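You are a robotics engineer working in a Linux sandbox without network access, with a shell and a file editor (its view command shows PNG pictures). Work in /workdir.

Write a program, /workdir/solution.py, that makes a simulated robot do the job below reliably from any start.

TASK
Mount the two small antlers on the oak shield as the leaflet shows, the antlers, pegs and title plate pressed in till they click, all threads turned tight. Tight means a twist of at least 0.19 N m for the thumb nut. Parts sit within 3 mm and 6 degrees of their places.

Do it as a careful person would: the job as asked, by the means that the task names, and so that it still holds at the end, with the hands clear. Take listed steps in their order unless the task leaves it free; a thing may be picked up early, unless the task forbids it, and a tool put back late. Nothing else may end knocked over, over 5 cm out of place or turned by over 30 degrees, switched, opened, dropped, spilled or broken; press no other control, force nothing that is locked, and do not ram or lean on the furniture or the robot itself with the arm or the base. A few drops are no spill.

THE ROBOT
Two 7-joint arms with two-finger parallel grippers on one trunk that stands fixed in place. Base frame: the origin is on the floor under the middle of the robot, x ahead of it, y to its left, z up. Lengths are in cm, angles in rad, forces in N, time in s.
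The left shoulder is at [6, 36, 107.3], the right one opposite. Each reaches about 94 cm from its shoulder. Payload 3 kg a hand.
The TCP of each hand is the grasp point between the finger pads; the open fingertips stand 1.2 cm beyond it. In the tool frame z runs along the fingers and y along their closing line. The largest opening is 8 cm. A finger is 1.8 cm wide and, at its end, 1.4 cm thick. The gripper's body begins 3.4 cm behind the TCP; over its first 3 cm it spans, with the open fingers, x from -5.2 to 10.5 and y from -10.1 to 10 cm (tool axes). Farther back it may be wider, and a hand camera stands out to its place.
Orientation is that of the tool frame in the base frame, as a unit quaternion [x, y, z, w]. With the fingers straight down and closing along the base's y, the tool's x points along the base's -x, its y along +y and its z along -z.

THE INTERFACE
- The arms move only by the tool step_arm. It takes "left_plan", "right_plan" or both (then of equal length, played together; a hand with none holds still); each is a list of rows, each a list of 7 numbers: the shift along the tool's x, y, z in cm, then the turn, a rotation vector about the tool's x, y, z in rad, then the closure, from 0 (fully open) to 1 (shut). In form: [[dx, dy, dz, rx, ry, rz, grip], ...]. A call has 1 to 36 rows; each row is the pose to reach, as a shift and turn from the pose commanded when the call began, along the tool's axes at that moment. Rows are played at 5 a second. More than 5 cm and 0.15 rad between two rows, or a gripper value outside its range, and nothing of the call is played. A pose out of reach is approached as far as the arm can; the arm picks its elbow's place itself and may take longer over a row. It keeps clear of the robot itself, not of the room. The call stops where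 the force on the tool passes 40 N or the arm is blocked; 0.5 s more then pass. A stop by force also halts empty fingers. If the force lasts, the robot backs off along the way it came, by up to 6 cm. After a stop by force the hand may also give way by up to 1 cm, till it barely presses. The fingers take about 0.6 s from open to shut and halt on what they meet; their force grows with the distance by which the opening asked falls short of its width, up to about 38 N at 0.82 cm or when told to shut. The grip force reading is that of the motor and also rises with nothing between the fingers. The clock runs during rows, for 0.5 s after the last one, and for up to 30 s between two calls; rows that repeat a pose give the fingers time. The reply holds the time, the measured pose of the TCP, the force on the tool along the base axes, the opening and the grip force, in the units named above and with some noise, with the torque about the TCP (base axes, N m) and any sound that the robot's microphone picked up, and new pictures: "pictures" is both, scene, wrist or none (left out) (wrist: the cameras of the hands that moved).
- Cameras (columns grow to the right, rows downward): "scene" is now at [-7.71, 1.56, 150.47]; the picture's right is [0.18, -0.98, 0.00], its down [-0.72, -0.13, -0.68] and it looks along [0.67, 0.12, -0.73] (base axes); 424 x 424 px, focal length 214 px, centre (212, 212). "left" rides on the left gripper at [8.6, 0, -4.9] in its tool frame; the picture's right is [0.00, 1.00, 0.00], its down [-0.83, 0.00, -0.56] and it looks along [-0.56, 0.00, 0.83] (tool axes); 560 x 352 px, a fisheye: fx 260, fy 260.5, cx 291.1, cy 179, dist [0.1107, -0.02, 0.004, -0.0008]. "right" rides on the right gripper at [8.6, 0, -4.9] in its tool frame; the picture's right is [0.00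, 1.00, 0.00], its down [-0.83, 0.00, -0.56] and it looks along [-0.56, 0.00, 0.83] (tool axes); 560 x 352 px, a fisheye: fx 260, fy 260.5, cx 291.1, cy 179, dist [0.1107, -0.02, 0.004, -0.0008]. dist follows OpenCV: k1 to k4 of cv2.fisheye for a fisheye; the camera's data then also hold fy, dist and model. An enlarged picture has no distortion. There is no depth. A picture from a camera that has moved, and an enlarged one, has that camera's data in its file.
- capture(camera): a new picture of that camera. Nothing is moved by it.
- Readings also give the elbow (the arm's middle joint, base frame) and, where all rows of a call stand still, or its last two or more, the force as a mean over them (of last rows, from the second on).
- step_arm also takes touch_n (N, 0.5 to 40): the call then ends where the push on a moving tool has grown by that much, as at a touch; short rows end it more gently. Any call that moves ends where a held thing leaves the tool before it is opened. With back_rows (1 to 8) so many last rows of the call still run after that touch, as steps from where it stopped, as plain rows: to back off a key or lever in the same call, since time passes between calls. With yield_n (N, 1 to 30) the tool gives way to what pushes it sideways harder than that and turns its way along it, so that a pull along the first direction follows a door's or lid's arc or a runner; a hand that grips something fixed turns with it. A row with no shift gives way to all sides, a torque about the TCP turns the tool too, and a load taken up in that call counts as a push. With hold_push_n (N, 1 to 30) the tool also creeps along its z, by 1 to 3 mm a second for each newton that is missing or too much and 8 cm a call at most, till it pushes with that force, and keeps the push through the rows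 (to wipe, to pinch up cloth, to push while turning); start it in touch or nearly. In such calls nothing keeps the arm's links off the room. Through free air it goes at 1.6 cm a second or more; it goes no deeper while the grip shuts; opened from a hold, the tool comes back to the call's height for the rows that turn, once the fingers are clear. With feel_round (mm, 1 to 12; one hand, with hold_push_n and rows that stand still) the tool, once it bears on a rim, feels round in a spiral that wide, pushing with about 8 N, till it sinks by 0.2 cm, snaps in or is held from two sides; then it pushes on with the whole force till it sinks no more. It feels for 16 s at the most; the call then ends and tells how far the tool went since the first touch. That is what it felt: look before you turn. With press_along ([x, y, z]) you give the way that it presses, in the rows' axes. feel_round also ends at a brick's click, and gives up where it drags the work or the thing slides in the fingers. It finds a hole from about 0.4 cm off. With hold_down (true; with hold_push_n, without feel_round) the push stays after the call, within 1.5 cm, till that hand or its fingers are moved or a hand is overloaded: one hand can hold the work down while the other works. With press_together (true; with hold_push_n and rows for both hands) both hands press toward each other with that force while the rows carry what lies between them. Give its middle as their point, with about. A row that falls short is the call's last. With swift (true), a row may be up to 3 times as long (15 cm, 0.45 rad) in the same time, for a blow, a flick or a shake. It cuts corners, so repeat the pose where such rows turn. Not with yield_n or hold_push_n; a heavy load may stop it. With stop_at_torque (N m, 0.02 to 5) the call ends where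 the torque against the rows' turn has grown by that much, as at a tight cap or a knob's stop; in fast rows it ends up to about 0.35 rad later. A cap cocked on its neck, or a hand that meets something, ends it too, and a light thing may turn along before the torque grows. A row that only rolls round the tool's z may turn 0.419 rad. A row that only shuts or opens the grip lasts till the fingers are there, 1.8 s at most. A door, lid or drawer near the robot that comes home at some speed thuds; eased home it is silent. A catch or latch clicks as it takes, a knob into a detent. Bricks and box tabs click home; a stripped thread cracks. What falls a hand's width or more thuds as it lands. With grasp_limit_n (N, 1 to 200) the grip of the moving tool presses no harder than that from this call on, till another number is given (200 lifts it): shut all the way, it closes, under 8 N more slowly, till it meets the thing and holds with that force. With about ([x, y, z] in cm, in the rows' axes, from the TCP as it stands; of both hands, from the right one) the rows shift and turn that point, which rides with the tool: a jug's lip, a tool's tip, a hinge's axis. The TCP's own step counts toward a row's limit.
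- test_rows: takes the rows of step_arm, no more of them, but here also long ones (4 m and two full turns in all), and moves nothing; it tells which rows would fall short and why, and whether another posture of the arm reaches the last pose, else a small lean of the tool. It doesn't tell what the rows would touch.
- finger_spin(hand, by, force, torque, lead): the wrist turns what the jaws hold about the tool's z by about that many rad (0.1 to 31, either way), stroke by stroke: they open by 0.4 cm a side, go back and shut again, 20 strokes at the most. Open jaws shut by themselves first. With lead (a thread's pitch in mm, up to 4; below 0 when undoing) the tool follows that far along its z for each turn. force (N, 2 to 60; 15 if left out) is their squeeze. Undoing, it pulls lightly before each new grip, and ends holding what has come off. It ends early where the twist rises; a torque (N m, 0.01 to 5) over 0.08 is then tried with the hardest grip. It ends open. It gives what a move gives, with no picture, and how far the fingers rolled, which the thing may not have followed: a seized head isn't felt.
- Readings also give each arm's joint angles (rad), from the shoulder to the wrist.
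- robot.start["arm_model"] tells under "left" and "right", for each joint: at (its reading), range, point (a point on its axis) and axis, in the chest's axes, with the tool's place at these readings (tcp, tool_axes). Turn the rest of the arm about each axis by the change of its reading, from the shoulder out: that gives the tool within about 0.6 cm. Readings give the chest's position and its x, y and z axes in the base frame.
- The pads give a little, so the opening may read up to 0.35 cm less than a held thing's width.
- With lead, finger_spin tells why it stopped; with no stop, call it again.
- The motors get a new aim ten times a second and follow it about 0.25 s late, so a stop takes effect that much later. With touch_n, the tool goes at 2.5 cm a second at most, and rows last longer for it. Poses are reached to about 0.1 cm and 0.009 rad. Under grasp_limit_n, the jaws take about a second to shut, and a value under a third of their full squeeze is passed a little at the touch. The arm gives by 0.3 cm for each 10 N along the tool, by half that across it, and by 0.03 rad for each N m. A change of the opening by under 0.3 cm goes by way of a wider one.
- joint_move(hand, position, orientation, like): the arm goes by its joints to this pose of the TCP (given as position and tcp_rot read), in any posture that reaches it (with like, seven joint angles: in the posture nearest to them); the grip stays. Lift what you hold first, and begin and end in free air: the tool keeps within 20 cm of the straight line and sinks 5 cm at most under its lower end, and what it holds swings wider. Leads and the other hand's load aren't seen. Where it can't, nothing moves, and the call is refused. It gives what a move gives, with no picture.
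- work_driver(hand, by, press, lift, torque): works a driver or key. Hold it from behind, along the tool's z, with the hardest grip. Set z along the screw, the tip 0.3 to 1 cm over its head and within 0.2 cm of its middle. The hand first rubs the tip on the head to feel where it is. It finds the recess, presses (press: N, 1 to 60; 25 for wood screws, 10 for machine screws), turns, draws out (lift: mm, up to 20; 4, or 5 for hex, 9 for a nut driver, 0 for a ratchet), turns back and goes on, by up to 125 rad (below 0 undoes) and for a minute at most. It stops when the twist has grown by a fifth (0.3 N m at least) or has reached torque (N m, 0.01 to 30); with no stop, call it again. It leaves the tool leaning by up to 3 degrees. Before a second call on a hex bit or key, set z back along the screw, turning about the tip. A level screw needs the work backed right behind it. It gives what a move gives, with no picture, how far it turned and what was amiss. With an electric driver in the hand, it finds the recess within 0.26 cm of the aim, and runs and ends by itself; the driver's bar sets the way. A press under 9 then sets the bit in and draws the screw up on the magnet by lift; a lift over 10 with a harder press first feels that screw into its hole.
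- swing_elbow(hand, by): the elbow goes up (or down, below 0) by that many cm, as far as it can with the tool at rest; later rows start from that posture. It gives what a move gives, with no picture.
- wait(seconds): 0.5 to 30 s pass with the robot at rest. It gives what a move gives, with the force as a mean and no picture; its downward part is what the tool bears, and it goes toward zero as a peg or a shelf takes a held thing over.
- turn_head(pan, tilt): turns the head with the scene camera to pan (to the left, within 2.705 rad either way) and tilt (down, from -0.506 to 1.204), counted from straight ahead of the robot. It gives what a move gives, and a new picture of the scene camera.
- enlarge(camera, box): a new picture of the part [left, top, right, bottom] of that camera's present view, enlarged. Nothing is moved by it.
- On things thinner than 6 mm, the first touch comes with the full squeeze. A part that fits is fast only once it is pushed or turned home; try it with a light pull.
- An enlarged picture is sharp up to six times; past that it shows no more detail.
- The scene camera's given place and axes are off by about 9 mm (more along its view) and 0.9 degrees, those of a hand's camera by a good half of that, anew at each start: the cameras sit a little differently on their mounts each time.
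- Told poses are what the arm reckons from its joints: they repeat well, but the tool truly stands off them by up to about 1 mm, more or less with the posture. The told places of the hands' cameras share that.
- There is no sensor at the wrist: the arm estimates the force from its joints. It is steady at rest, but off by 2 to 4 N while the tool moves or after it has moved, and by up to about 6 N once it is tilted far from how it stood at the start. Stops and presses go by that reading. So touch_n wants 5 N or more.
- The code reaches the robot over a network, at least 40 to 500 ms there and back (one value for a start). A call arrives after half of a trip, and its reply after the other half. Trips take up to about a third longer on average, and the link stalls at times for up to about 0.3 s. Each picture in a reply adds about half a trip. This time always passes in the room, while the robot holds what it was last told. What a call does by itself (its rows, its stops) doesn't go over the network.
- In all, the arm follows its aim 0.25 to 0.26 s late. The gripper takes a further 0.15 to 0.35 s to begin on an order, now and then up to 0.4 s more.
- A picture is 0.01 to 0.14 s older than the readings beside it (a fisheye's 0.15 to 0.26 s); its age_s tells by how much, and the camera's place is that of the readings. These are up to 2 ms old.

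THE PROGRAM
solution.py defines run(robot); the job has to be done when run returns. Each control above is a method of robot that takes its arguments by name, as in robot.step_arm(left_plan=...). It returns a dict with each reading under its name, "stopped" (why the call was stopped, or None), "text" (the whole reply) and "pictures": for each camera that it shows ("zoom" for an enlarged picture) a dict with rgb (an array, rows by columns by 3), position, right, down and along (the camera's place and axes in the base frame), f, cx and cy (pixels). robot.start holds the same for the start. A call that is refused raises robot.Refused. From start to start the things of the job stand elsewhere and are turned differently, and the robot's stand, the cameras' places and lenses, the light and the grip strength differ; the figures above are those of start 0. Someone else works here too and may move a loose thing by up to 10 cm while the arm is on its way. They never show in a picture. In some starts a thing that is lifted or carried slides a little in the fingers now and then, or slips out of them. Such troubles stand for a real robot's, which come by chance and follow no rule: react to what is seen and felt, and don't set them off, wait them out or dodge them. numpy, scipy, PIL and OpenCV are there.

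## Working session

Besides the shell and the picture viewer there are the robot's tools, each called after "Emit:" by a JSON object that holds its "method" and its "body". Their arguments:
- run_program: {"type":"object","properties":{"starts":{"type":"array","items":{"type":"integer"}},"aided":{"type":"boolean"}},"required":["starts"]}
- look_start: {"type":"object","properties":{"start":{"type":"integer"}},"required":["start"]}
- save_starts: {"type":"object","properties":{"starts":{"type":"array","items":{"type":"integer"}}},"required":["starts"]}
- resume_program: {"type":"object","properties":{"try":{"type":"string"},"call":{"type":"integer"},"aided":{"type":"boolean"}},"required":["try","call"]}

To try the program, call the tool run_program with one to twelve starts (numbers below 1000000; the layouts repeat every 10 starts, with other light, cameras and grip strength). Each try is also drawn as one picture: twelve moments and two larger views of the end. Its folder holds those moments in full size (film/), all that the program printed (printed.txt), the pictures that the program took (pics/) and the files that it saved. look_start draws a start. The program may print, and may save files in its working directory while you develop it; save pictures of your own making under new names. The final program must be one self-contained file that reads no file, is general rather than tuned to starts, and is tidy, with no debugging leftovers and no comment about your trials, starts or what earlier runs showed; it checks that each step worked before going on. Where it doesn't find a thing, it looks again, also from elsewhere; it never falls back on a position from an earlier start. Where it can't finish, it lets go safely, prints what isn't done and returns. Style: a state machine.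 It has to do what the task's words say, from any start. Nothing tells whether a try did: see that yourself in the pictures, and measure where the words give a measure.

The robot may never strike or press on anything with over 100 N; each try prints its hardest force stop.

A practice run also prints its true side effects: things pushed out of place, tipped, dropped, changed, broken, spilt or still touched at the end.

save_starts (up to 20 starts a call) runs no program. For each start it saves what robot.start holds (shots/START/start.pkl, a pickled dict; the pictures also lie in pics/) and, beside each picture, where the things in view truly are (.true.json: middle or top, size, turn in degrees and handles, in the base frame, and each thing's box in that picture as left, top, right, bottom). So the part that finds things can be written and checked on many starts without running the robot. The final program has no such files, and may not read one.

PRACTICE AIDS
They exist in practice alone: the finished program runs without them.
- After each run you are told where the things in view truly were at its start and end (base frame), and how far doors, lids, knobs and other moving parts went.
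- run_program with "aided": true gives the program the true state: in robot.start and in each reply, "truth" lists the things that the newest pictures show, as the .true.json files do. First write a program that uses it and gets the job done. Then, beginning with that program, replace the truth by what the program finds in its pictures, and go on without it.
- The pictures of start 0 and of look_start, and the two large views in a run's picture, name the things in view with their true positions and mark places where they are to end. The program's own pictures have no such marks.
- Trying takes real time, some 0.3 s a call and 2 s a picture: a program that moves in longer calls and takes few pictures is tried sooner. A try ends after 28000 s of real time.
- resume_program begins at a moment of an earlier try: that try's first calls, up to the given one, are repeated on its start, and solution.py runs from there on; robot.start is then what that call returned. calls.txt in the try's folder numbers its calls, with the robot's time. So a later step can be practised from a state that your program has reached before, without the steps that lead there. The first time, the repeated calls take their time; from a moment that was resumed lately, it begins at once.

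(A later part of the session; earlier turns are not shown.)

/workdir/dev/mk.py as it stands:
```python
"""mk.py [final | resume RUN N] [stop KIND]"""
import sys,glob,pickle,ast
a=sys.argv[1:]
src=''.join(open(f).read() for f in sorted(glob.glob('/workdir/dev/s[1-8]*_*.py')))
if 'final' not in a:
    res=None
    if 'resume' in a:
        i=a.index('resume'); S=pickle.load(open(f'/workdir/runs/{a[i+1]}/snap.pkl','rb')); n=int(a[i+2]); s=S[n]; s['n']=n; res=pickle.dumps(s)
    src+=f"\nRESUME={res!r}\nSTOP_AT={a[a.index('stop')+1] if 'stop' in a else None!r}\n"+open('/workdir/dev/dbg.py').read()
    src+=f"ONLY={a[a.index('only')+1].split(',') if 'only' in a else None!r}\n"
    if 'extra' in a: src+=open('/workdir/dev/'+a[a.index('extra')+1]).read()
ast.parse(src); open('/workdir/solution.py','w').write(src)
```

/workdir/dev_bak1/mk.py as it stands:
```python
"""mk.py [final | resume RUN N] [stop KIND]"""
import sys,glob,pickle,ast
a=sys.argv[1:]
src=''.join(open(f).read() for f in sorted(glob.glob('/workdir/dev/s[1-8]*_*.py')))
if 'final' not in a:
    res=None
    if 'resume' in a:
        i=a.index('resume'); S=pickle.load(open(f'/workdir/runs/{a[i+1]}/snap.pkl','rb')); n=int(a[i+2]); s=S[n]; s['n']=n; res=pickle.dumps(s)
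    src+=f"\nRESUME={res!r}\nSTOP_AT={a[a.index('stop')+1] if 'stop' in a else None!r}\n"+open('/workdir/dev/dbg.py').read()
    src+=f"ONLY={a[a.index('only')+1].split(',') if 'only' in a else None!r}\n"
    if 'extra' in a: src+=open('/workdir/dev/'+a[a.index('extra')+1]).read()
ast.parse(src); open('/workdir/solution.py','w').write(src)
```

```bash
cd /workdir/dev; wc -l s*.py dbg.py mk.py; cat s7_job.py
```

```text
    89 s1_base.py
   201 s2_shapes.py
   176 s2b_kit.py
   319 s3_vision.py
   100 s3b_scan.py
   146 s4_arm.py
   421 s5_plan.py
   251 s6_bench.py
   429 s7_job.py
    73 dbg.py
    12 mk.py
  2217 total


# ---------------------------------------------------------------- the job

TIGHT = 0.25        # N m; the nuts need 0.19
TRIES = 10          # plans for each part

# How far a held thing is looked for along and about the tool's axes, and how far off it is expected to be
FLAT_HOLD = (0.2, 0.1, 0.1, 0.0, 0.04, 0.0), (0.3, 0.08, 0.1, 0.02, 0.1, 0.02)
FLAT_SLIP = (1.2, 0.0, 1.2, 0.0, 0.5, 0.0), (1.2, 0.3, 0.4, 0.08, 0.4, 0.08)
BENT_HOLD = (0.1, 0.1, 0.1, 0.04, 0.08, 0.04), (0.1, 0.08, 0.1, 0.04, 0.06, 0.04)
BENT_SLIP = (0.5, 0.0, 0.5, 0.12, 0.45, 0.12), (0.3, 0.1, 0.3, 0.1, 0.4, 0.1)


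class Job:
    """The state machine. Each state is a method that gives the next state, or None at the end."""

    def __init__(self, robot):
        self.robot, self.bench = robot, Bench(robot)
        self.steps = [(kind, seat) for kind, part in PARTS.items() for seat in part.seats]
        self.tries = 0
        self.surveyed = False
        self.thing = self.plan = None
        self.arm = self.bench.arms[0]
        self.taken = None           # the tool's pose in the held thing's frame, as it was grasped or last slid
        self.seen = False           # whether the last picture showed how the held thing sits

    def run(self):
        state = self.survey
        while state:
            try:
                state = state()
            except (Trouble, self.robot.Refused) as trouble:
                print(f'{state.__name__}: {trouble}')
                self.tries += 1
                state = None if state == self.finish else self.recover if self.tries < TRIES else self.finish

    @property
    def part(self):
        return PARTS[self.steps[0][0]]

    @property
    def seat(self):
        return self.bench.shield.pose @ self.steps[0][1]

    def height(self):
        return (self.thing.pose - self.seat)[2, 3]

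    def astray(self, thing, seat):
        """How far the thing's lower end is from standing straight over the seat."""
        return thing.shape.apart(thing.pose, shifted(seat, (thing.pose - seat)[2, 3] * UP), 0.7)

    # deciding

    def survey(self):
        self.bench.survey(0.5 * self.tries)
        self.surveyed, self.tries = True, 0
        return self.choose

    def find_missing(self):
        """Looks for all that is missing, and tells whether the next step can be taken."""
        bench = self.bench
        for thing in [bench.shield] + bench.loose():
            if not thing.known and thing is not self.arm.load and not bench.search(thing):
                print(f'the {thing.kind} is nowhere to be seen')
                if thing is bench.shield or thing.kind == self.steps[0][0]:
                    return False
        return True

    def choose(self):
        bench = self.bench
        if not self.steps or self.tries >= TRIES or not self.find_missing():
            return self.finish
        kind = self.steps[0][0]
        screwing = any(kind == 'nut' for kind, _ in self.steps)
        if overreach(bench.arms[0], bench.shield.pose).max() > (0.6 if screwing else 3.0):
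            return self.draw
        things = [thing for thing in bench.loose() if thing.kind == kind]
        plans = [(plan_part(bench.arms, bench.room(thing), bench.table, kind, thing.pose, self.seat), thing)
                 for thing in things]
        if any(plan for plan, _ in plans):
            self.plan, self.thing = min((pair for pair in plans if pair[0]), key=lambda pair: pair[0].cost)
            return self.pick
        near = sorted(bench.loose(), key=lambda other: norm(other.middle - things[0].middle) - other.shape.radius)
        self.tries += 1
        if any(self.plan_aside(other, []) for other in near[:3] if other.known):
            return self.pick
        self.thing = things[0]
        raise Trouble(f'no hand can bring the {kind} to its place')

    def plan_aside(self, thing, barred):
        """Plans to move a thing to a free spot outside the (shape, pose) pairs barred; tells whether it can be."""
        bench, left = self.bench, self.bench.arms[0]
        picks = first_holds(bench.arms, bench.room(thing), thing.kind, thing.pose, 60)
        room = Room(bench.covers() + barred, bench.table[1, 0])
        up = max(thing.shape.ups, key=lambda up: unit(up) @ thing.pose[2, :3])
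        up = thing.pose[2, :3] if not thing.shape.turns and tilt_of(thing.pose) > 1 else up
        self.thing, self.plan = thing, plan_relay(picks, room, bench.table, thing.kind, thing.pose, up, [(left, None)])
        return self.plan is not None

    def draw(self):
        """Draws the shield nearer by a stud, so that an upright hand reaches the nuts."""
        bench, shield = self.bench, self.bench.shield
        arm = self.arm = bench.arms[0]
        self.tries += 1
        stud, shift, way = plan_draw(arm, shield.pose, bench.room(shield, *bench.mounted(), *bench.loose()),
                                     bench.room(shield, *bench.mounted()))
        swept = [(shield.shape, T) for T in way[::-2]]
        for thing in bench.loose():
            if thing.known and Room(swept, np.inf).lift(apply(thing.pose, thing.shape.body) * [1, 1, 0] + TABLE * UP, 1.0) > 0.1:
                if self.plan_aside(thing, swept):
                    return self.pick
        nuts = [part for part in bench.mounted() if part.kind == 'nut' and norm(part.seat[:2, 3] - stud[:2]) < 1]
        places = [(stud, level(line, 0)[0], 2.4 if nuts else 0.6, (0.0, 0.4, 0.8), 0.0) for line in circle(1, n=24)[:12]]
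        ends = [Options(arm, bench.room(shield, *nuts), [T], pinches(shield.shape, places), 2.0)
                for T in (shield.pose, shifted(shield.pose, shift))]
        ends[0].costs += ends[1].costs
        cost, _, k = ends[0].best()
        if not np.isfinite(cost):
            raise Trouble('the shield is out of reach')
        self.thing, grasps = shield, ends[0].grasps
        if self.reach_for(grasps.poses[k], grasps.widths[k] + 2.0):
            arm.jaws(0.0, 30)
            arm.go(shifted(arm.pose, shift), pace=0.4, touch_n=15)
            bench.put(shield, way[-1])
            self.let_go(grasps.widths[k] + 2.0)
            shield.known = bench.locate(shield, arm.look())
        return self.choose

    # fetching

    def reach_for(self, grasp, opening):
        """Brings the open fingers round the thing, looking on the way; tells whether it lay where it was thought to."""
        bench, arm, thing, planned = self.bench, self.arm, self.thing, self.thing.pose
        arm.aim_jaws(opening)
        bench.travel(arm, backed(planned @ grasp, 9.0))
        for back in (3.5, 0.0, None):
            view, others = arm.look(), [other for other in bench.loose() if other.known]
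            thing.known = bench.locate(thing, view)
            if thing.known and back and not self.tries:
                bench.recheck(view, thing)
            turned = thing.known and thing.read(view)
            if turned or gap(planned @ grasp, thing.pose @ grasp)[0] > 0.6 or not all(
                    other.known for other in (thing, *others)):
                arm.go(backed(planned @ grasp, 9.0))
                self.tries += 1
                return False
            if back is not None or gap(arm.pose, thing.pose @ grasp)[0] > 0.12:
                self.creep(backed(thing.pose @ grasp, back or 0.0), 0.3 if back else 0.08)
        return True

    def creep(self, goal, within):
        """Moves the hand a short way through free air, and stops at a touch."""
        for _ in range(3):
            self.arm.go(goal, pace=0.5, touch_n=8)
            if gap(self.arm.pose, goal)[0] < within:
                return
        if gap(self.arm.pose, goal)[0] > 0.3:
            raise Trouble('the hand is held up')

    def pick(self):
        thing, plan = self.thing, self.plan
        arm = self.arm = plan.arm
        options = Options(arm, self.bench.room(thing), holdable(thing.shape, thing.pose),
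                          Grasps([plan.grasp], [plan.width], [0]))
        thing.pose = options.poses[options.best()[1]]
        if not self.reach_for(plan.grasp, plan.width + SPARE):
            return self.choose
        arm.jaws(0.0, PARTS[thing.kind].squeeze)
        if not -0.55 < arm.width - plan.width < 0.35:
            raise Trouble(f'the fingers did not close on the {thing.kind} as they should')
        off = (inv(arm.pose) @ thing.pose @ plan.grasp)[1, 3]
        arm.hold(thing, shifted(thing.pose, -off * arm.pose[:3, 1]))
        arm.clicked, self.taken = False, arm.grasp
        return self.insert if plan.spot is None else self.set_down

    def carry(self, goal):
        """Brings the held thing to the pose goal, and gives a picture by which its place in the hand is known."""
        self.bench.travel(self.arm, goal @ self.arm.grasp)
        return self.eye_load()

    def eye_load(self):
        """Measures how the thing sits between the fingers, where it may have slid; gives the picture."""
        arm, thing, view = self.arm, self.thing, self.arm.look()
        if not arm.load or arm.width < self.plan.width - 0.8:
            arm.load = None
            raise Trouble(f'the {thing.kind} has left the hand')
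        view.load, pivot, taken = (), backed(arm.pose, -0.55), arm.pose @ inv(self.taken)
        bent = 'antler' in thing.kind
        best = self.bench.match(thing, taken, [view], *(BENT_HOLD if bent else FLAT_HOLD), 0.1, pivot)
        if bent or best.match < 0.7:
            wide = self.bench.match(thing, taken, [view], *(BENT_SLIP if bent else FLAT_SLIP), 0.12, pivot)
            if wide.match > best.match + (0.1 if bent else 0.15):
                best, self.taken = wide, inv(wide.pose) @ arm.pose
        self.seen = best.match > (GOOD if bent else 0.45)
        if self.seen:
            thing.pose = best.pose
            if thing.read(view) or not bent or best.match > 0.9 and best.seen > 0.5:
                self.taken = inv(thing.pose) @ arm.pose
            arm.hold(thing, thing.pose)
        view.load = [(thing.shape, inv(arm.grasp))]
        return view

    def let_go(self, opening):
        self.arm.load = None
        self.arm.jaws(opening)
        self.arm.go(backed(self.arm.pose, 2.0), backed(self.arm.pose, 9.0), pace=1.5)

    def set_down(self):
        """Lays the held thing on a free spot of the table, for a new grasp."""
        arm, thing, spot = self.arm, self.thing, self.plan.spot
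        self.bench.recheck(self.carry(shifted(spot, 2.5 * UP)), thing)
        if gap(thing.pose, spot)[1] > 2.5:
            spot = spot @ flat(0, 0, 0, np.pi)
        hand = spot @ arm.grasp
        if self.seen:
            arm.settle(shifted(hand, 1.0 * UP))
        arm.go(shifted(hand, -0.3 * UP), pace=0.15, touch_n=5)
        thing.pose = spot
        self.let_go(self.plan.width + 0.7)
        thing.known = self.bench.locate(thing, arm.look())
        self.tries += 1
        return self.choose

    # mounting

    def seating(self, loyalty):
        """The held part's pose in its seat that suits the hand, and how high over it the fingers must stop."""
        thing, seat = self.thing, self.seat
        if not thing.shape.turns:
            seat = frame(seat[:3, 3], swing(thing.pose[:3, 2], UP) @ thing.pose[:3, :3])
        options = Options(self.arm, self.bench.room(), seatings(thing.kind, seat),
                          Grasps([self.arm.grasp], [self.plan.width], [0]), 0.7, self.part.drop + 0.25)
        options.costs += [[loyalty * gap(T, thing.pose)[1]] for T in options.poses]
        cost, i, _ = options.best()
        if not np.isfinite(cost):
            raise Trouble(f'as it is held, the {thing.kind} does not go to its place')
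        return options.poses[i], min(options.lifts[i, 0], self.part.drop)

    def see_shield(self, view):
        """Measures the shield anew, and tells whether the view showed it; if not, it is looked for."""
        if self.bench.locate(self.bench.shield, view):
            return True
        if not self.bench.search(self.bench.shield):
            raise Trouble('the shield is nowhere to be seen')
        return False

    def line_up(self, view):
        """Brings the held part just over its seat; gives that seat and the height at which to let go."""
        arm, thing = self.arm, self.thing
        for _ in range(6):
            if not self.seen:
                raise Trouble(f'the {thing.kind} is not in the hand as it was')
            seat, lift = self.seating(2.0 * self.see_shield(view))
            over = shifted(seat, (self.part.entry + 0.45) * UP)
            shift, turn = gap(thing.pose, over)
            if shift > 2.0 or turn > 0.25:
                view = self.carry(shifted(over, 0.5 * UP))
                continue
            near = self.astray(thing, seat) < 0.4
            arm.settle(over @ arm.grasp)
            if near:
                return seat, lift
            view = self.eye_load()
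        raise Trouble(f'the {thing.kind} cannot be brought over its place')

    def lower(self, lift):
        """Lowers the part to lift over its seat, feeling for the way if it bears on the rim."""
        arm, felt = self.arm, False
        for _ in range(3):
            if arm.clicked or not arm.load or self.height() < lift + 0.12:
                return
            if arm.go(shifted(arm.pose, (lift - self.height()) * UP), pace=0.25, touch_n=6)['stopped'] and arm.load:
                if self.height() > self.part.entry - 0.35 and not felt:
                    arm.feel(8.0, 3.0)
                    felt = True
                elif self.part.ending == 'click':
                    return

    def insert(self):
        arm, part, thing = self.arm, self.part, self.thing
        view = self.carry(shifted(self.seating(0.0)[0], (part.entry + 1.0) * UP))
        for _ in range(4):
            seat, lift = self.line_up(view)
            for stage in [part.entry - 0.9, lift] if part.entry > 3 else [lift]:
                self.lower(stage)
                if arm.clicked:
                    return self.release
                self.bench.locate(self.bench.shield, self.eye_load())
                limit = part.entry - 0.35 if part.ending == 'click' else stage + 0.35
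                if self.height() > limit or self.astray(thing, frame(self.seat[:3, 3], seat[:3, :3])) > 0.6:
                    break
            else:
                return self.push_home if part.ending == 'click' else self.release
            arm.go(shifted(arm.pose, max(part.entry + 1.0 - self.height(), 0.7) * UP), pace=1.0)
            view = self.eye_load()
        raise Trouble(f'the {thing.kind} does not go into its place')

    def push_home(self):
        """Pushes harder and harder, with a slight rocking, till the part clicks."""
        arm = self.arm
        for force, sway in ((10, 0.0), (16, 0.0), (16, 0.15), (24, 0.15), (30, 0.0)):
            if arm.load and not arm.clicked:
                arm.push(force, sway)
        return self.release

    def release(self):
        self.let_go(self.plan.width + 0.7)
        return self.check

    def misfit(self):
        """How far over its seat the part is at its highest, or None if it is not on the way to it."""
        bench, thing, arm = self.bench, self.thing, self.arm
        for view in chain([arm.look()], bench.circle_round(arm, self.seat[:3, 3], 20.0, (1.5, -1.5))):
            if self.see_shield(view):
                seat = min(thing.shape.alike(self.seat), key=lambda T: gap(T, thing.pose)[1])
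                fits = [bench.match(thing, shifted(seat, up * UP), [view], [0, 0, up, 0, tilt, 0],
                                    [0.06, 0.06, 0.5, 0.03, 0.05, 0.02], 0.1, shifted(seat, up * UP))
                        for up, tilt in ((0, 0), (self.part.entry / 2, 0.1))]
                best = fits[1] if fits[1].match > fits[0].match + 0.06 else fits[0]
                if best.match > 0.5:
                    thing.pose = best.pose
                    return (apply(best.pose, thing.shape.body) - apply(seat, thing.shape.body))[:, 2].max()
        return None

    def check(self):
        """Looks whether the part is in its seat, and presses on it with the fingertips if it stands proud."""
        part = self.part
        for presses in range(3):
            proud = self.misfit()
            if proud is None:
                raise Trouble(f'the {self.thing.kind} is not in its place')
            if part.ending == 'screw' and proud < 0.45:
                return self.screw
            if proud < 0.35 and (part.ending == 'rest' or presses == 2) or self.arm.clicked and proud < 0.6:
                return self.done
            if presses < 2 and part.top:
                self.press(proud, 10 if part.ending == 'rest' else 25 + 8 * presses)
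        raise Trouble(f'the {self.thing.kind} does not sit right')

    def press(self, proud, force):
        arm, (height, opening) = self.arm, self.part.top
        tips = [hand_pose(height * UP, yaw) @ twist([0, 0, 0, 0, lean, 0]) @ flat(np.clip(4 * lean, -0.8, 0.8), 0, -1.2)
                for yaw in np.arange(12) * np.pi / 6 for lean in np.arange(-0.6, 0.7, 0.15)]
        options = Options(arm, self.bench.room(self.thing), [self.seat],
                          Grasps(tips, [opening] * len(tips), [0] * len(tips)), 0.0)
        cost, _, k = options.best()
        if not np.isfinite(cost):
            raise Trouble(f'there is no room to press on the {self.thing.kind}')
        arm.jaws(opening)
        self.bench.travel(arm, shifted(options.hands[0, k], (proud + 1.0) * UP))
        arm.go(shifted(options.hands[0, k], -(0.3 + 0.04 * force) * UP), pace=0.15, touch_n=force)
        arm.go(backed(arm.pose, 9.0))
        arm.jaws(5.0)

    def screw(self):
        """Spins the nut down with an upright hand, centred anew each time, till it twice takes the twist asked for."""
        bench, nut = self.bench, self.thing
        arm = self.arm = bench.arms[0]
        height, tight = 1.85, 0
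        for _ in range(9):
            point = apply(self.seat, height * UP)
            hand = hand_pose(point, arm.bearing(point, -UP))
            arm.aim_jaws(3.6)
            if gap(arm.pose, hand)[0] > 1.5:
                nut.pose = self.seat
                bench.travel(arm, backed(hand, 3.0))
            if self.see_shield(arm.look()):
                self.creep(frame(apply(self.seat, height * UP), hand[:3, :3]), 0.08)
                reply = arm.spin(2.0 if tight else 15.0, TIGHT)
                height = np.clip((arm.pose - self.seat)[2, 3], 1.45, 1.85)
                tight = tight + 1 if 'rose to the torque' in reply['text'] else 0
            if tight >= 2:
                arm.go(backed(arm.pose, 9.0))
                proud = self.misfit()
                if proud is not None and proud < -0.3:
                    return self.done
        raise Trouble('the nut does not come tight')

    def done(self):
        kind, seat = self.steps.pop(0)
        self.thing.seat = shifted(seat, -THREAD * UP) if kind == 'nut' else seat
        self.thing.known = True
        self.bench.put(self.bench.shield, self.bench.shield.pose)
        self.thing, self.tries, self.arm.clicked = None, 0, False
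        return self.choose

    # when things go wrong

    def recover(self):
        """Lays down what the hand still holds, or else backs off and counts the thing as missing."""
        bench, arm, thing = self.bench, self.arm, self.thing
        if not self.surveyed:
            self.tries += 2
            return self.survey
        if arm.load and arm.clicked:
            return self.release
        if arm.load:
            self.find_missing()
            held = [(arm, Grasps([arm.grasp], [self.plan.width], [0]))]
            for up in thing.shape.ups:
                plan = plan_relay(held, bench.room(), bench.table, thing.kind, thing.pose, up, [(arm, None)])
                if plan:
                    self.plan = plan
                    return self.set_down
            self.lay_down()
        else:
            self.let_go(arm.width + 1.0)
        if thing:
            thing.known = False
        return self.choose

    def lay_down(self):
        """Lowers the held thing where it is till it touches, and lets go."""
        self.arm.go(shifted(self.arm.pose, (TABLE - self.arm.pose[2, 3]) * UP), pace=0.5, touch_n=6)
        self.let_go(self.arm.width + 1.0)

    def finish(self):
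        left = [kind for kind, _ in self.steps]
        print('not mounted: ' + ', '.join(left) if left else 'all parts are mounted')
        if self.arm.load:
            self.lay_down()
        for arm in self.bench.arms:
            self.bench.park(arm)
        return None


def run(robot):
    Job(robot).run()
```

```bash
cd /workdir/dev; cat s5_plan.py
```

```text
# ---------------------------------------------------------------- grasps and room

FINGER_BOXES = np.array([((-0.9, 0.0, -0.6), (0.9, 1.4, 1.2)), ((-1.05, 0.6, -1.3), (1.05, 2.0, -0.6)),
                         ((-1.05, 1.1, -3.4), (1.05, 2.6, -1.3))])
BODY_BOXES = np.array([((-2.0, -10.1, -4.2), (2.0, 10.1, -3.4)), ((-2.8, -10.1, -10.5), (2.8, 10.1, -4.2)),
                       ((-5.2, -1.8, -11.0), (-2.8, 1.8, -4.2)), ((2.8, -2.0, -11.0), (7.5, 2.0, -5.5)),
                       ((7.5, -1.5, -11.0), (11.0, 1.5, -4.4)), ((-4.4, -4.4, -21.0), (4.4, 4.4, -11.0))])
SPARE = 1.1         # how much wider than a thing the fingers open round it


def skin(boxes, step):
    """Points on the front faces and on the upright sides of boxes."""
    points = []
    for low, high in boxes:
        counts = np.ceil((high - low) / [step, step, 2 * step]).astype(int) + 1
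        p = np.stack(np.meshgrid(*map(np.linspace, low, high, counts)), -1).reshape(-1, 3)
        points.append(p[(p[:, :2] == low[:2]).any(1) | (p == high).any(1)])
    return np.vstack(points)


FINGER_SKIN, BODY_SKIN = skin(FINGER_BOXES, 0.75), skin(BODY_BOXES, 2.0)
WRIST_SKIN = np.vstack([level(circle(5.4, n=16)[1:8], z) for z in np.linspace(-8, 8, 7)])


def finger_skin(widths, spare):
    """Points on both fingers for each of the widths, the fingers being anywhere up to spare wider."""
    opening = widths[:, None] + np.minimum(spare, 8 - widths)[:, None] * (FINGER_SKIN[:, 1] > 0.7)
    finger = FINGER_SKIN + opening[..., None] * [0, 0.5, 0]
    return np.concatenate([finger, finger * [1, -1, 1]], 1)


def hands_clear(first, second):
    """Whether two hands, each a grasp and its width, can both come, open and go without touching each other."""
    def distance(points, boxes):
        return norm(np.maximum(np.maximum(boxes[:, :1] - points, points - boxes[:, 1:]), 0), axis=2).min()

    for back, ((A, a), (B, b)) in product((0.0, 1.5, 3.5, 6.0), ((first, second), (second, first))):
        T = inv(A) @ backed(B, back)
        tips, body = apply(T, finger_skin(np.array([b]), SPARE)[0]), apply(T, BODY_SKIN)
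        folded = np.c_[tips[:, 0], np.abs(tips[:, 1]) - a / 2, tips[:, 2]]
        if (distance(folded, FINGER_BOXES + [[0, 0, 0], [0, SPARE / 2, 0]]) < 0.35
                or distance(tips, BODY_BOXES) < 1.0 or distance(body, BODY_BOXES) < 2.5):
            return False
    return True


class Grasps:
    """Tool poses in a thing's frame, each with the width between the fingers and a cost."""

    def __init__(self, poses, widths, costs):
        self.poses, self.widths, self.costs = np.array(poses), np.array(widths), np.array(costs, float)

    def best(self, count, costs, more=0.0):
        """Those with the least sum of costs and more, if that is finite; costs become theirs."""
        order = np.argsort(costs + more, kind='stable')
        order = order[np.isfinite(costs + more)[order]][:count]
        return Grasps(self.poses[order], self.widths[order], costs[order])


def pinches(shape, places):
    """All ways to pinch a shape at places of (middle, closing line, width, depths along the fingers, cost)."""
    turns, rows = np.array([rot(y=a) @ rot(z=b) for a in np.radians(np.arange(0, 360, 5)) for b in (0, np.pi)]), []
    for middle, line, width, depths, cost in places:
        R = swing(np.array([0.0, 1.0, 0.0]), unit(line)) @ DOWN @ turns
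        x, y, z = np.moveaxis((shape.body - middle) @ R, -1, 0)
        inside = [(np.abs(x) < high[0] + 0.1) & (np.abs(y) > width / 2 + low[1] + 0.35)
                  & (np.abs(y) < width / 2 + high[1] + 0.7) for low, high in FINGER_BOXES]
        inside += [(x > low[0] - 0.5) & (x < high[0] + 0.5) & (np.abs(y) < high[1] + 0.6) for low, high in BODY_BOXES]
        fronts = np.r_[FINGER_BOXES[:, 1, 2], BODY_BOXES[:, 1, 2] + 0.4]
        least = np.max([front - np.where(mask, z, np.inf).min(1) for mask, front in zip(inside, fronts)], 0)
        rows += [(frame(middle - depth * turn[:, 2], turn), width, cost + 0.8 * (depth - depths[0]))
                 for depth in depths for turn in R[least <= depth]]
    return Grasps(*zip(*rows))


def round_beam(side, stations, depths):
    """Places round an antler's beam, at stations of (number of the knot, cost)."""
    spline = CubicSpline(np.arange(len(BEAM)), np.array(BEAM) * [side, 1, 1, 1])
    return [(spline(s)[:3], swing(UP, unit(spline(s, 1)[:3])) @ line, 2 * spline(s)[3], depths, cost)
            for s, cost in stations for line in level(circle(1, n=36)[:18], 0)]


class Part:
    """How a kind of part is held and mounted."""

    def __init__(self, seats, squeeze, entry, drop, ending, places, top=None, handles=None):
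        self.seats = [flat(x, y, FACE + z) for x, y, z in seats]
        self.squeeze = squeeze      # the fingers' force
        self.entry = entry          # its height over its seat when it begins to go on or in
        self.drop = drop            # the greatest height over its seat at which it may be let go
        self.ending = ending        # 'rest', 'screw' or 'click'
        self.places = places        # where it is pinched to be mounted
        self.handles = handles or places    # where it is pinched to be moved about
        self.top = top              # where fingers press on it: their height and their opening


def across(height, width, depths, line=(0, 1, 0), cost=0.0):
    return [(height * UP, np.array(line, float), width, depths, cost)]


def on_mount(offsets, z):
    return [(x, STUDS[0][1], z) for x, _ in offsets]


def antler(side, boss):
    places = round_beam(side, ((1.3, 0.0), (1.5, 0.1), (1.75, 0.3), (2.0, 0.8), (2.4, 2.0)), (0.0, 0.3, 0.55))
    handles = round_beam(side, ((1.5, 0.3), (2.0, 0.2), (2.5, 0.2), (3.0, 0.4), (3.5, 1.0), (5.0, 6.0)), (0.1, 0.4, 0.65))
    handles += [place for line in ((1, 0, 0), (0, 1, 0)) for place in across(-1.1, 2 * TENON[0], (0.2, 0.5), line)]
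    return Part(on_mount([boss], 4.05), 200, TENON[1], 0.0, 'click', places, handles=handles)


PARTS = {       # in the leaflet's order
    'pad': Part(on_mount([(0, 0)], 0.0), 12, 5.0, 0.5, 'rest', across(0.25, 6.0, (0.55, 0.8, 1.05)), (0.5, 0.0)),
    'block': Part(on_mount([(0, 0)], 0.5), 35, 4.5, 0.3, 'rest',
                  across(1.2, 5.0, (0.45, 0.85, 1.25))
                  + [((x, 0, 1.2), (0, 1, 0), 5.0, (0.45, 0.85), 4.0) for x in (-3.0, 3.0)], (2.4, 0.0),
                  [((x, 0, 1.2), line, width, (0.0, 0.45, 0.85, 1.25), 0.4 * abs(x)) for x in (-4.6, 0, 4.6)
                   for line, width in (((0, 1, 0), 5.0), (UP, 2.4))]),
    'cover': Part(on_mount([(0, 0)], 2.9), 12, 2.1, 0.35, 'rest', across(0.2, 5.0, (0.65, 0.9, 1.1)), (0.4, 0.0)),
    'washer': Part(on_mount(STUDS, 3.3), 15, 1.7, 0.7, 'rest', across(0.2, 2.5, (0.55, 0.8, 1.1)), (0.4, 1.0)),
    'nut': Part(on_mount(STUDS, 3.7 + THREAD), 20, 0.7, 0.1, 'screw', across(1.15, 2.4, (0.45, 0.7, 0.95))),
    'collar': Part(on_mount(BOSSES, 3.3), 20, 0.75, 0.35, 'rest', across(0.3, 3.5, (0.65, 1.0)), (0.6, 2.5)),
    'plate': Part([(0, 0, -1.2)], 30, 1.2, 0.7, 'click',
                  across(1.45, 7.2, (0.7, 1.05), (1, 0, 0)) + across(1.45, 2.4, (0.45, 0.7, 1.05))
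                  + [((x, 0, 1.45), (0, 1, 0), 2.4, (0.7, 1.05), 1.2) for x in (-2.2, 2.2)], (1.7, 0.0)),
    'peg': Part([(x, y, -1.2) for x, y in PEG_HOLES], 200, 1.2, 0.0, 'click', across(5.0, 2.35, (0.1, 0.4, 0.8))
                + across(3.2, 1.3, (0.0, 0.4, 0.7), cost=4.0), (5.8, 0.0)),
    'forked antler': antler(-1, BOSSES[0]),
    'three-point antler': antler(1, BOSSES[1]),
}


@lru_cache(None)
def grasps_of(kind, mounting):
    return pinches(SHAPES[kind], PARTS[kind].places if mounting else PARTS[kind].handles)


class Room:
    """A map of how high things stand over the table, the leaflet's stand at its back included."""
    LOW, HIGH, STEP = np.array([30.0, -60.0]), np.array([125.0, 100.0]), 0.2

    def __init__(self, covers, back, floor=0.0):
        xy = grid(self.LOW, self.HIGH, self.STEP)
        self.maps = {0: (TABLE + np.clip(2.7 * (xy[..., 0] - back), floor, 45)).astype(np.float32)}
        for shape, T in covers:
            body = apply(T, shape.body)
            (a, b), (c, d) = self.cells(body.min(0) - 0.5), self.cells(body.max(0) + 0.5)
            patch = self.maps[0][a:c, b:d]
            patch[:] = np.maximum(patch, shape.heights(T, xy[a:c, b:d].reshape(-1, 2))[1].reshape(patch.shape))

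    def cells(self, points):
        return np.rint((np.clip(points[..., :2], self.LOW, self.HIGH - 0.5) - self.LOW) / self.STEP).astype(np.int32)

    def lift(self, points, margin):
        """How far rows of points have to rise to be over all that stands within margin of them."""
        if margin not in self.maps:
            size = 2 * int(round(margin / self.STEP)) + 1
            self.maps[margin] = cv2.dilate(self.maps[0], cv2.getStructuringElement(cv2.MORPH_ELLIPSE, (size, size)))
        cells = self.cells(points)
        return (self.maps[margin][cells[..., 0], cells[..., 1]] - points[..., 2]).max(-1)

    def hand_lifts(self, arm, hands, widths, spare, margins):
        """The same for a hand in each pose and for each margin, its fingers anywhere up to spare wider."""
        turned, at = hands[:, :3, :3].transpose(0, 2, 1), hands[:, None, :3, 3]
        tips = finger_skin(widths, spare) @ turned + at
        middle, axis = arm.wrist(hands)
        wrist = WRIST_SKIN @ np.stack([unit(np.cross(axis, UP)), np.cross(axis, unit(np.cross(axis, UP))), axis], 1)
        body = np.concatenate([BODY_SKIN @ turned + at, wrist + middle[:, None]], 1)
        return np.array([np.maximum(self.lift(tips, m) + 0.04, self.lift(body, m + 0.6) + m + 0.1) for m in margins])


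BARE = Room([], np.inf)


class Options:
    """What it costs an arm to hold a thing in each of some poses by each of some grasps."""

    def __init__(self, arm, room, poses, grasps, spare=SPARE, drop=0.0):
        self.arm, self.poses, self.grasps = arm, poses, grasps
        self.hands = np.array(poses)[:, None] @ grasps.poses
        self.costs, self.lifts = arm.strain(self.hands), np.zeros(self.hands.shape[:2])
        ok = np.isfinite(self.costs)
        if ok.any():
            lifts = room.hand_lifts(arm, self.hands[ok], grasps.widths[np.nonzero(ok)[1]], spare, (0.2, 0.6, 1.2))
            lifts = np.maximum(lifts, 0)
            costs = np.where(lifts <= drop, lifts + [[1.5], [0.3], [0.0]], np.inf)
            self.costs[ok] += costs.min(0)
            self.lifts[ok] = np.take_along_axis(lifts, costs.argmin(0)[None], 0)[0]

    def onward(self, count):
        """The cheapest grasps, with the cost of this stage added to theirs."""
        return self.grasps.best(count, self.grasps.costs + self.costs.min(0))

    def best(self):
        """The least cost, with the indices of its pose and its grasp."""
        total = self.costs + self.grasps.costs
        if not total.size:
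            return np.inf, 0, 0
        i, k = np.unravel_index(np.argmin(total), total.shape)
        return total[i, k], i, k


# ---------------------------------------------------------------- plans

NEAR = 78.6         # an upright tool works well up to this far from its shoulder
RELAY = 1.5         # the cost of setting a thing down and picking it up again
HANDOVER = 3.0      # the cost of passing it from hand to hand


class Plan:
    """An arm takes a thing by a grasp and brings it to its seat, or else to the pose spot.

    There it sets it down, or holds it out for the other arm, which goes on by the plan then.
    """

    def __init__(self, cost, arm, grasp, width, spot=None, then=None):
        self.cost, self.arm, self.grasp, self.width, self.spot, self.then = cost, arm, grasp, width, spot, then


def holdable(shape, T):
    """The poses from which a shape's grasps are counted: a round one can be taken from any side."""
    return [T] if shape.turns else shape.alike(T)


def seatings(kind, T):
    """The poses in which a part is rightly in the seat T."""
    return [T] if kind in READERS else SHAPES[kind].alike(T)


def cheapest(plans):
    return min((plan for plan in plans if plan and np.isfinite(plan.cost)), key=lambda plan: plan.cost, default=None)


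def first_holds(arms, room, kind, T, mounting):
    """For each arm that can pick up the part at T, the grasps by which it can."""
    poses, grasps = holdable(SHAPES[kind], T), grasps_of(kind, mounting)
    return usable((arm, Options(arm, room, poses, grasps).onward(1500)) for arm in arms)


def usable(holds):
    return [(arm, grasps) for arm, grasps in holds if len(grasps.costs)]


def resting_ups(shape):
    """The directions that can point up when a thing is laid down from a grasp."""
    mirrored = [np.array(up) * [-1, 1, 1] for up in shape.ups if up[0] and not shape.turns]
    return [np.array(up, float) for up in shape.ups + mirrored]


def table_costs(arm, shape, up, grasps):
    """What each grasp costs on a thing that lies handy on a bare table, with its direction up on top."""
    poses = [flat(*(arm.shoulder[:2] + [58, 0]), TABLE, yaw) @ shape.resting(up) for yaw in (0, np.pi)]
    return Options(arm, BARE, poses, grasps).costs.min(0)


def plan_direct(picks, room, kind, seat):
    plans = []
    for arm, grasps in picks:
        cost, _, k = Options(arm, room, seatings(kind, seat), grasps, 0.7, PARTS[kind].drop).best()
        if np.isfinite(cost):
            plans.append(Plan(cost, arm, grasps.poses[k], grasps.widths[k]))
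    return cheapest(plans)


def free_spots(room, table, shape, up, arms, start):
    """Lists of poses in which a shape can lie free on the table, each at one place, the handiest first."""
    rest = shape.resting(up)
    rest = shifted(rest, -apply(rest, [0, 0, 0]) * [1, 1, 0])
    foot = spread(apply(rest, shape.body), 150) * [1, 1, 0]
    xy = grid(table[0] + 4, table[1] - 4, 2.5).reshape(-1, 2)
    cost = 0.02 * norm(xy - start[:2, 3], axis=1)
    cost += sum(0.2 * np.maximum(norm(xy - arm.shoulder[:2], axis=1) - NEAR + 3, 0) for arm in arms)
    cost += 0.6 * (room.lift(level(xy, TABLE)[:, None], 4.0) > 0.1)
    for x, y in xy[np.argsort(cost)]:
        poses = [flat(x, y, TABLE, yaw) for yaw in np.arange(24) * np.pi / 12]
        feet = np.array([apply(T, foot) for T in poses])
        inside = ((feet[..., :2] > table[0] + 2) & (feet[..., :2] < table[1] - 2)).all((1, 2))
        poses = [T @ rest for T, free in zip(poses, inside & (room.lift(feet, 1.6) < 0.1)) if free]
        if poses:
            yield poses


def plan_relay(picks, room, table, kind, T, up, goals=()):
    """The best way to set a thing down with its direction up on top, to be picked up again as one of the goals asks."""
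    def fitting(holds):
        return usable((arm, grasps.best(50, grasps.costs, table_costs(arm, shape, up, grasps))) for arm, grasps in holds)

    shape, plans = SHAPES[kind], []
    spun = not shape.turns and not up[0]
    for (arm, grasps), (taker, onward) in product(fitting(picks), fitting(goals) if goals else [(None, None)]):
        found = len(plans)
        for poses in islice(free_spots(room, table, shape, up, {arm, taker or arm}, T), 120):
            put = Options(arm, room, poses, grasps, 0.7, 0.15)
            if taker and np.isfinite(put.best()[0]):
                then = (Options(taker, room, poses, onward).costs + onward.costs).min(1, keepdims=True)
                put.costs += then.min() if spun else then
            cost, i, k = put.best()
            if np.isfinite(cost):
                cost += RELAY + 0.02 * gap(T, poses[i])[0] + (not np.allclose(up, shape.ups[0]))
                plans.append(Plan(cost, arm, grasps.poses[k], grasps.widths[k], poses[i]))
                if len(plans) == found + 12:
                    break
    return cheapest(plans)


def meeting(room, table, shape, givers, takers):
    """The cost of the best pose over the table in which two hands, each an arm, grasp and width, hold a thing."""
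    (giver, first, _), (taker, second, _) = givers, takers
    middle = (first[:3, 3] + second[:3, 3]) / 2
    level_ = frame(R=swing(unit(first[:3, 2] - second[:3, 2]), np.array([0.0, taker.sign, 0.0]))) @ flat(*-middle)
    turns = np.array([twist([0, 0, 0, dip, 0, yaw]) @ twist([0, 0, 0, 0, roll, 0]) @ level_ for dip in (0, 0.3, -0.3)
                      for yaw in (0, 0.4, -0.4) for roll in np.arange(24) * np.pi / 12])
    places = np.array([flat(table[0, 0] + x, y, TABLE + 8) for x in (10, 15) for y in (-8, 0, 8)])
    poses = (places[:, None] @ turns).reshape(-1, 4, 4)
    costs = giver.strain(poses @ first, 1.7) + taker.strain(poses @ second, 1.7)
    best = np.argsort(costs)[:40]
    poses, costs = poses[best], costs[best]
    lifts = [room.lift(np.array([apply(T, shape.body) for T in poses]), 2.0)]
    lifts += [room.hand_lifts(arm, poses @ backed(grasp, back), np.full(len(poses), width), 3.0, (1.6,))[0]
              for arm, grasp, width in (givers, takers) for back in (0.0, 12.0)]
    lifts = np.max(lifts, 0) + 1.8
    k = np.argmin(costs + 0.25 * lifts)
    return costs[k] + 0.25 * lifts[k], shifted(poses[k], lifts[k] * UP)


def pairings(shape, holds, onward):
    """Pairs of grasps by which two hands can hold a shape at once, the best first.

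    Gives the cost, the index of the one among holds, and the other with its width.
    """
    holds_, onward = holds.poses[:600], onward.best(300, onward.costs)
    turns = np.array([np.eye(4)] if shape.turns else shape.alike(np.eye(4))[::2])
    seconds = (turns[:, None] @ onward.poses).reshape(-1, 4, 4)
    index = np.tile(np.arange(len(onward.costs)), len(turns))
    facing = np.interp(holds_[:, :3, 2] @ seconds[:, :3, 2].T, [-0.6, -0.2, 0.2, 0.5], [0, 0.5, 4, 99])
    costs = holds.costs[:600, None] + onward.costs[index] + facing + HANDOVER
    order = np.argsort(costs, None)[:np.count_nonzero(costs < 50)]
    for i, k in zip(*np.unravel_index(np.r_[order[:300], order[np.sort(spread(np.arange(300, len(order)), 2500))]], costs.shape)):
        second = seconds[k], onward.widths[index[k]]
        if hands_clear((holds.poses[i], holds.widths[i]), second):
            yield costs[i, k], i, second


def plan_handover(picks, room, table, kind, goals):
    """The best way for one hand to take a thing and hand it to the other as one of the goals asks."""
    shape, plans = SHAPES[kind], []
    for (giver, holds), (taker, onward) in product(picks, goals):
        for cost, i, second in islice(pairings(shape, holds, onward), 12 * (giver is not taker)):
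            first = holds.poses[i], holds.widths[i]
            more, spot = meeting(room, table, shape, (giver, *first), (taker, *second))
            plans.append(Plan(cost + 0.15 * more, giver, *first, spot, Plan(0.0, taker, *second)))
    return cheapest(plans)


def step_back(arms, kind, goals):
    """For each arm, the grasps from which a relay or a handover leads to one of the goals."""
    shape, handles, earlier = SHAPES[kind], grasps_of(kind, False), []
    ups = resting_ups(shape)
    rests = [min((table_costs(arm, shape, up, onward) + onward.costs).min() for arm, onward in goals) for up in ups]
    for arm in arms:
        lying_costs = [table_costs(arm, shape, up, handles) for up in ups]
        costs = handles.costs + RELAY + np.min([put + rest for put, rest in zip(lying_costs, rests)], 0)
        for more, onward in product([0.0, *lying_costs], [onward for taker, onward in goals if taker is not arm]):
            order = np.argsort(handles.costs + more, kind='stable')
            for cost, i, _ in islice(pairings(shape, handles.best(600, handles.costs, more), onward), 60):
                costs[order[i]] = min(costs[order[i]], cost)
        earlier.append((arm, handles.best(len(costs), costs)))
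    return usable(earlier)


def plan_part(arms, room, table, kind, T, seat, held=None):
    """How to bring the part at T to its seat, or a step nearer to it; None if no arm can."""
    if held:
        picks, places = [held], grasps_of(kind, True).poses[:, :3, 3]
        best = plan_direct(picks, room, kind, seat) if norm(places - held[1].poses[0, :3, 3], axis=1).min() < 0.8 else None
    else:
        picks = first_holds(arms, room, kind, T, False)
        best = plan_direct(first_holds(arms, room, kind, T, True), room, kind, seat)
    goals = usable((arm, Options(arm, room, seatings(kind, seat), grasps_of(kind, True), 0.7, PARTS[kind].drop).onward(300))
                   for arm in arms)
    goals = sorted(goals, key=lambda goal: goal[1].costs[0])[:1]
    for steps, enough in enumerate((5.0, 9.0, 14.0)):
        if best and best.cost < enough or not picks:
            break
        goals = step_back(arms, kind, goals) if steps and goals else goals
        for up in resting_ups(SHAPES[kind]) if goals else ():
            if not best or best.cost > 4.5:
                best = cheapest([best, plan_relay(picks, room, table, kind, T, up, goals)])
        if not best or best.cost > 6.0:
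            best = cheapest([best, plan_handover(picks, room, table, kind, goals)])
    return best


def overreach(arm, shield):
    """How much farther than is good the studs stand from the arm's shoulder."""
    return np.maximum(norm(apply(shield, level(STUDS, 0))[:, :2] - arm.shoulder[:2], axis=1) - NEAR, 0)


def plan_draw(arm, shield, fixed, loose):
    """The stud to draw the shield nearer by, the way to draw it, and the poses that the shield passes."""
    foot, options = SHAPES['shield'].body * [1, 1, 0], []
    for stud in level(STUDS, 6.3):
        toward = unit((arm.shoulder - apply(shield, stud)) * [1, 1, 0])
        for step in (0.5 * rot(z=angle) @ toward for angle in np.linspace(-0.8, 0.8, 9)):
            way, blocked = [shield], False
            for n in range(1, 25):
                at = apply(way[-1], stud)
                r = (at - apply(way[-1], [0, 1.2, 0]))[:2]
                turn = (r[0] * step[1] - r[1] * step[0]) / (55 + r @ r)
                way.append(flat(*(at + step), turn) @ flat(*-at) @ way[-1])
                if fixed.lift(apply(way[-1], foot), 0.6) > 0.1:
                    break
                blocked |= loose.lift(apply(way[-1], foot), 1.0) > 0.1
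                shift, turn = gap(shield, way[-1])
                cost = overreach(arm, way[-1]).sum() + 0.1 * shift + 0.5 * turn + 0.02 * n + 0.7 * blocked
                options.append((cost, stud, n * step, list(way)))
    if not options:
        raise Trouble('the shield is hemmed in')
    return min(options, key=lambda option: option[0])[1:]
```

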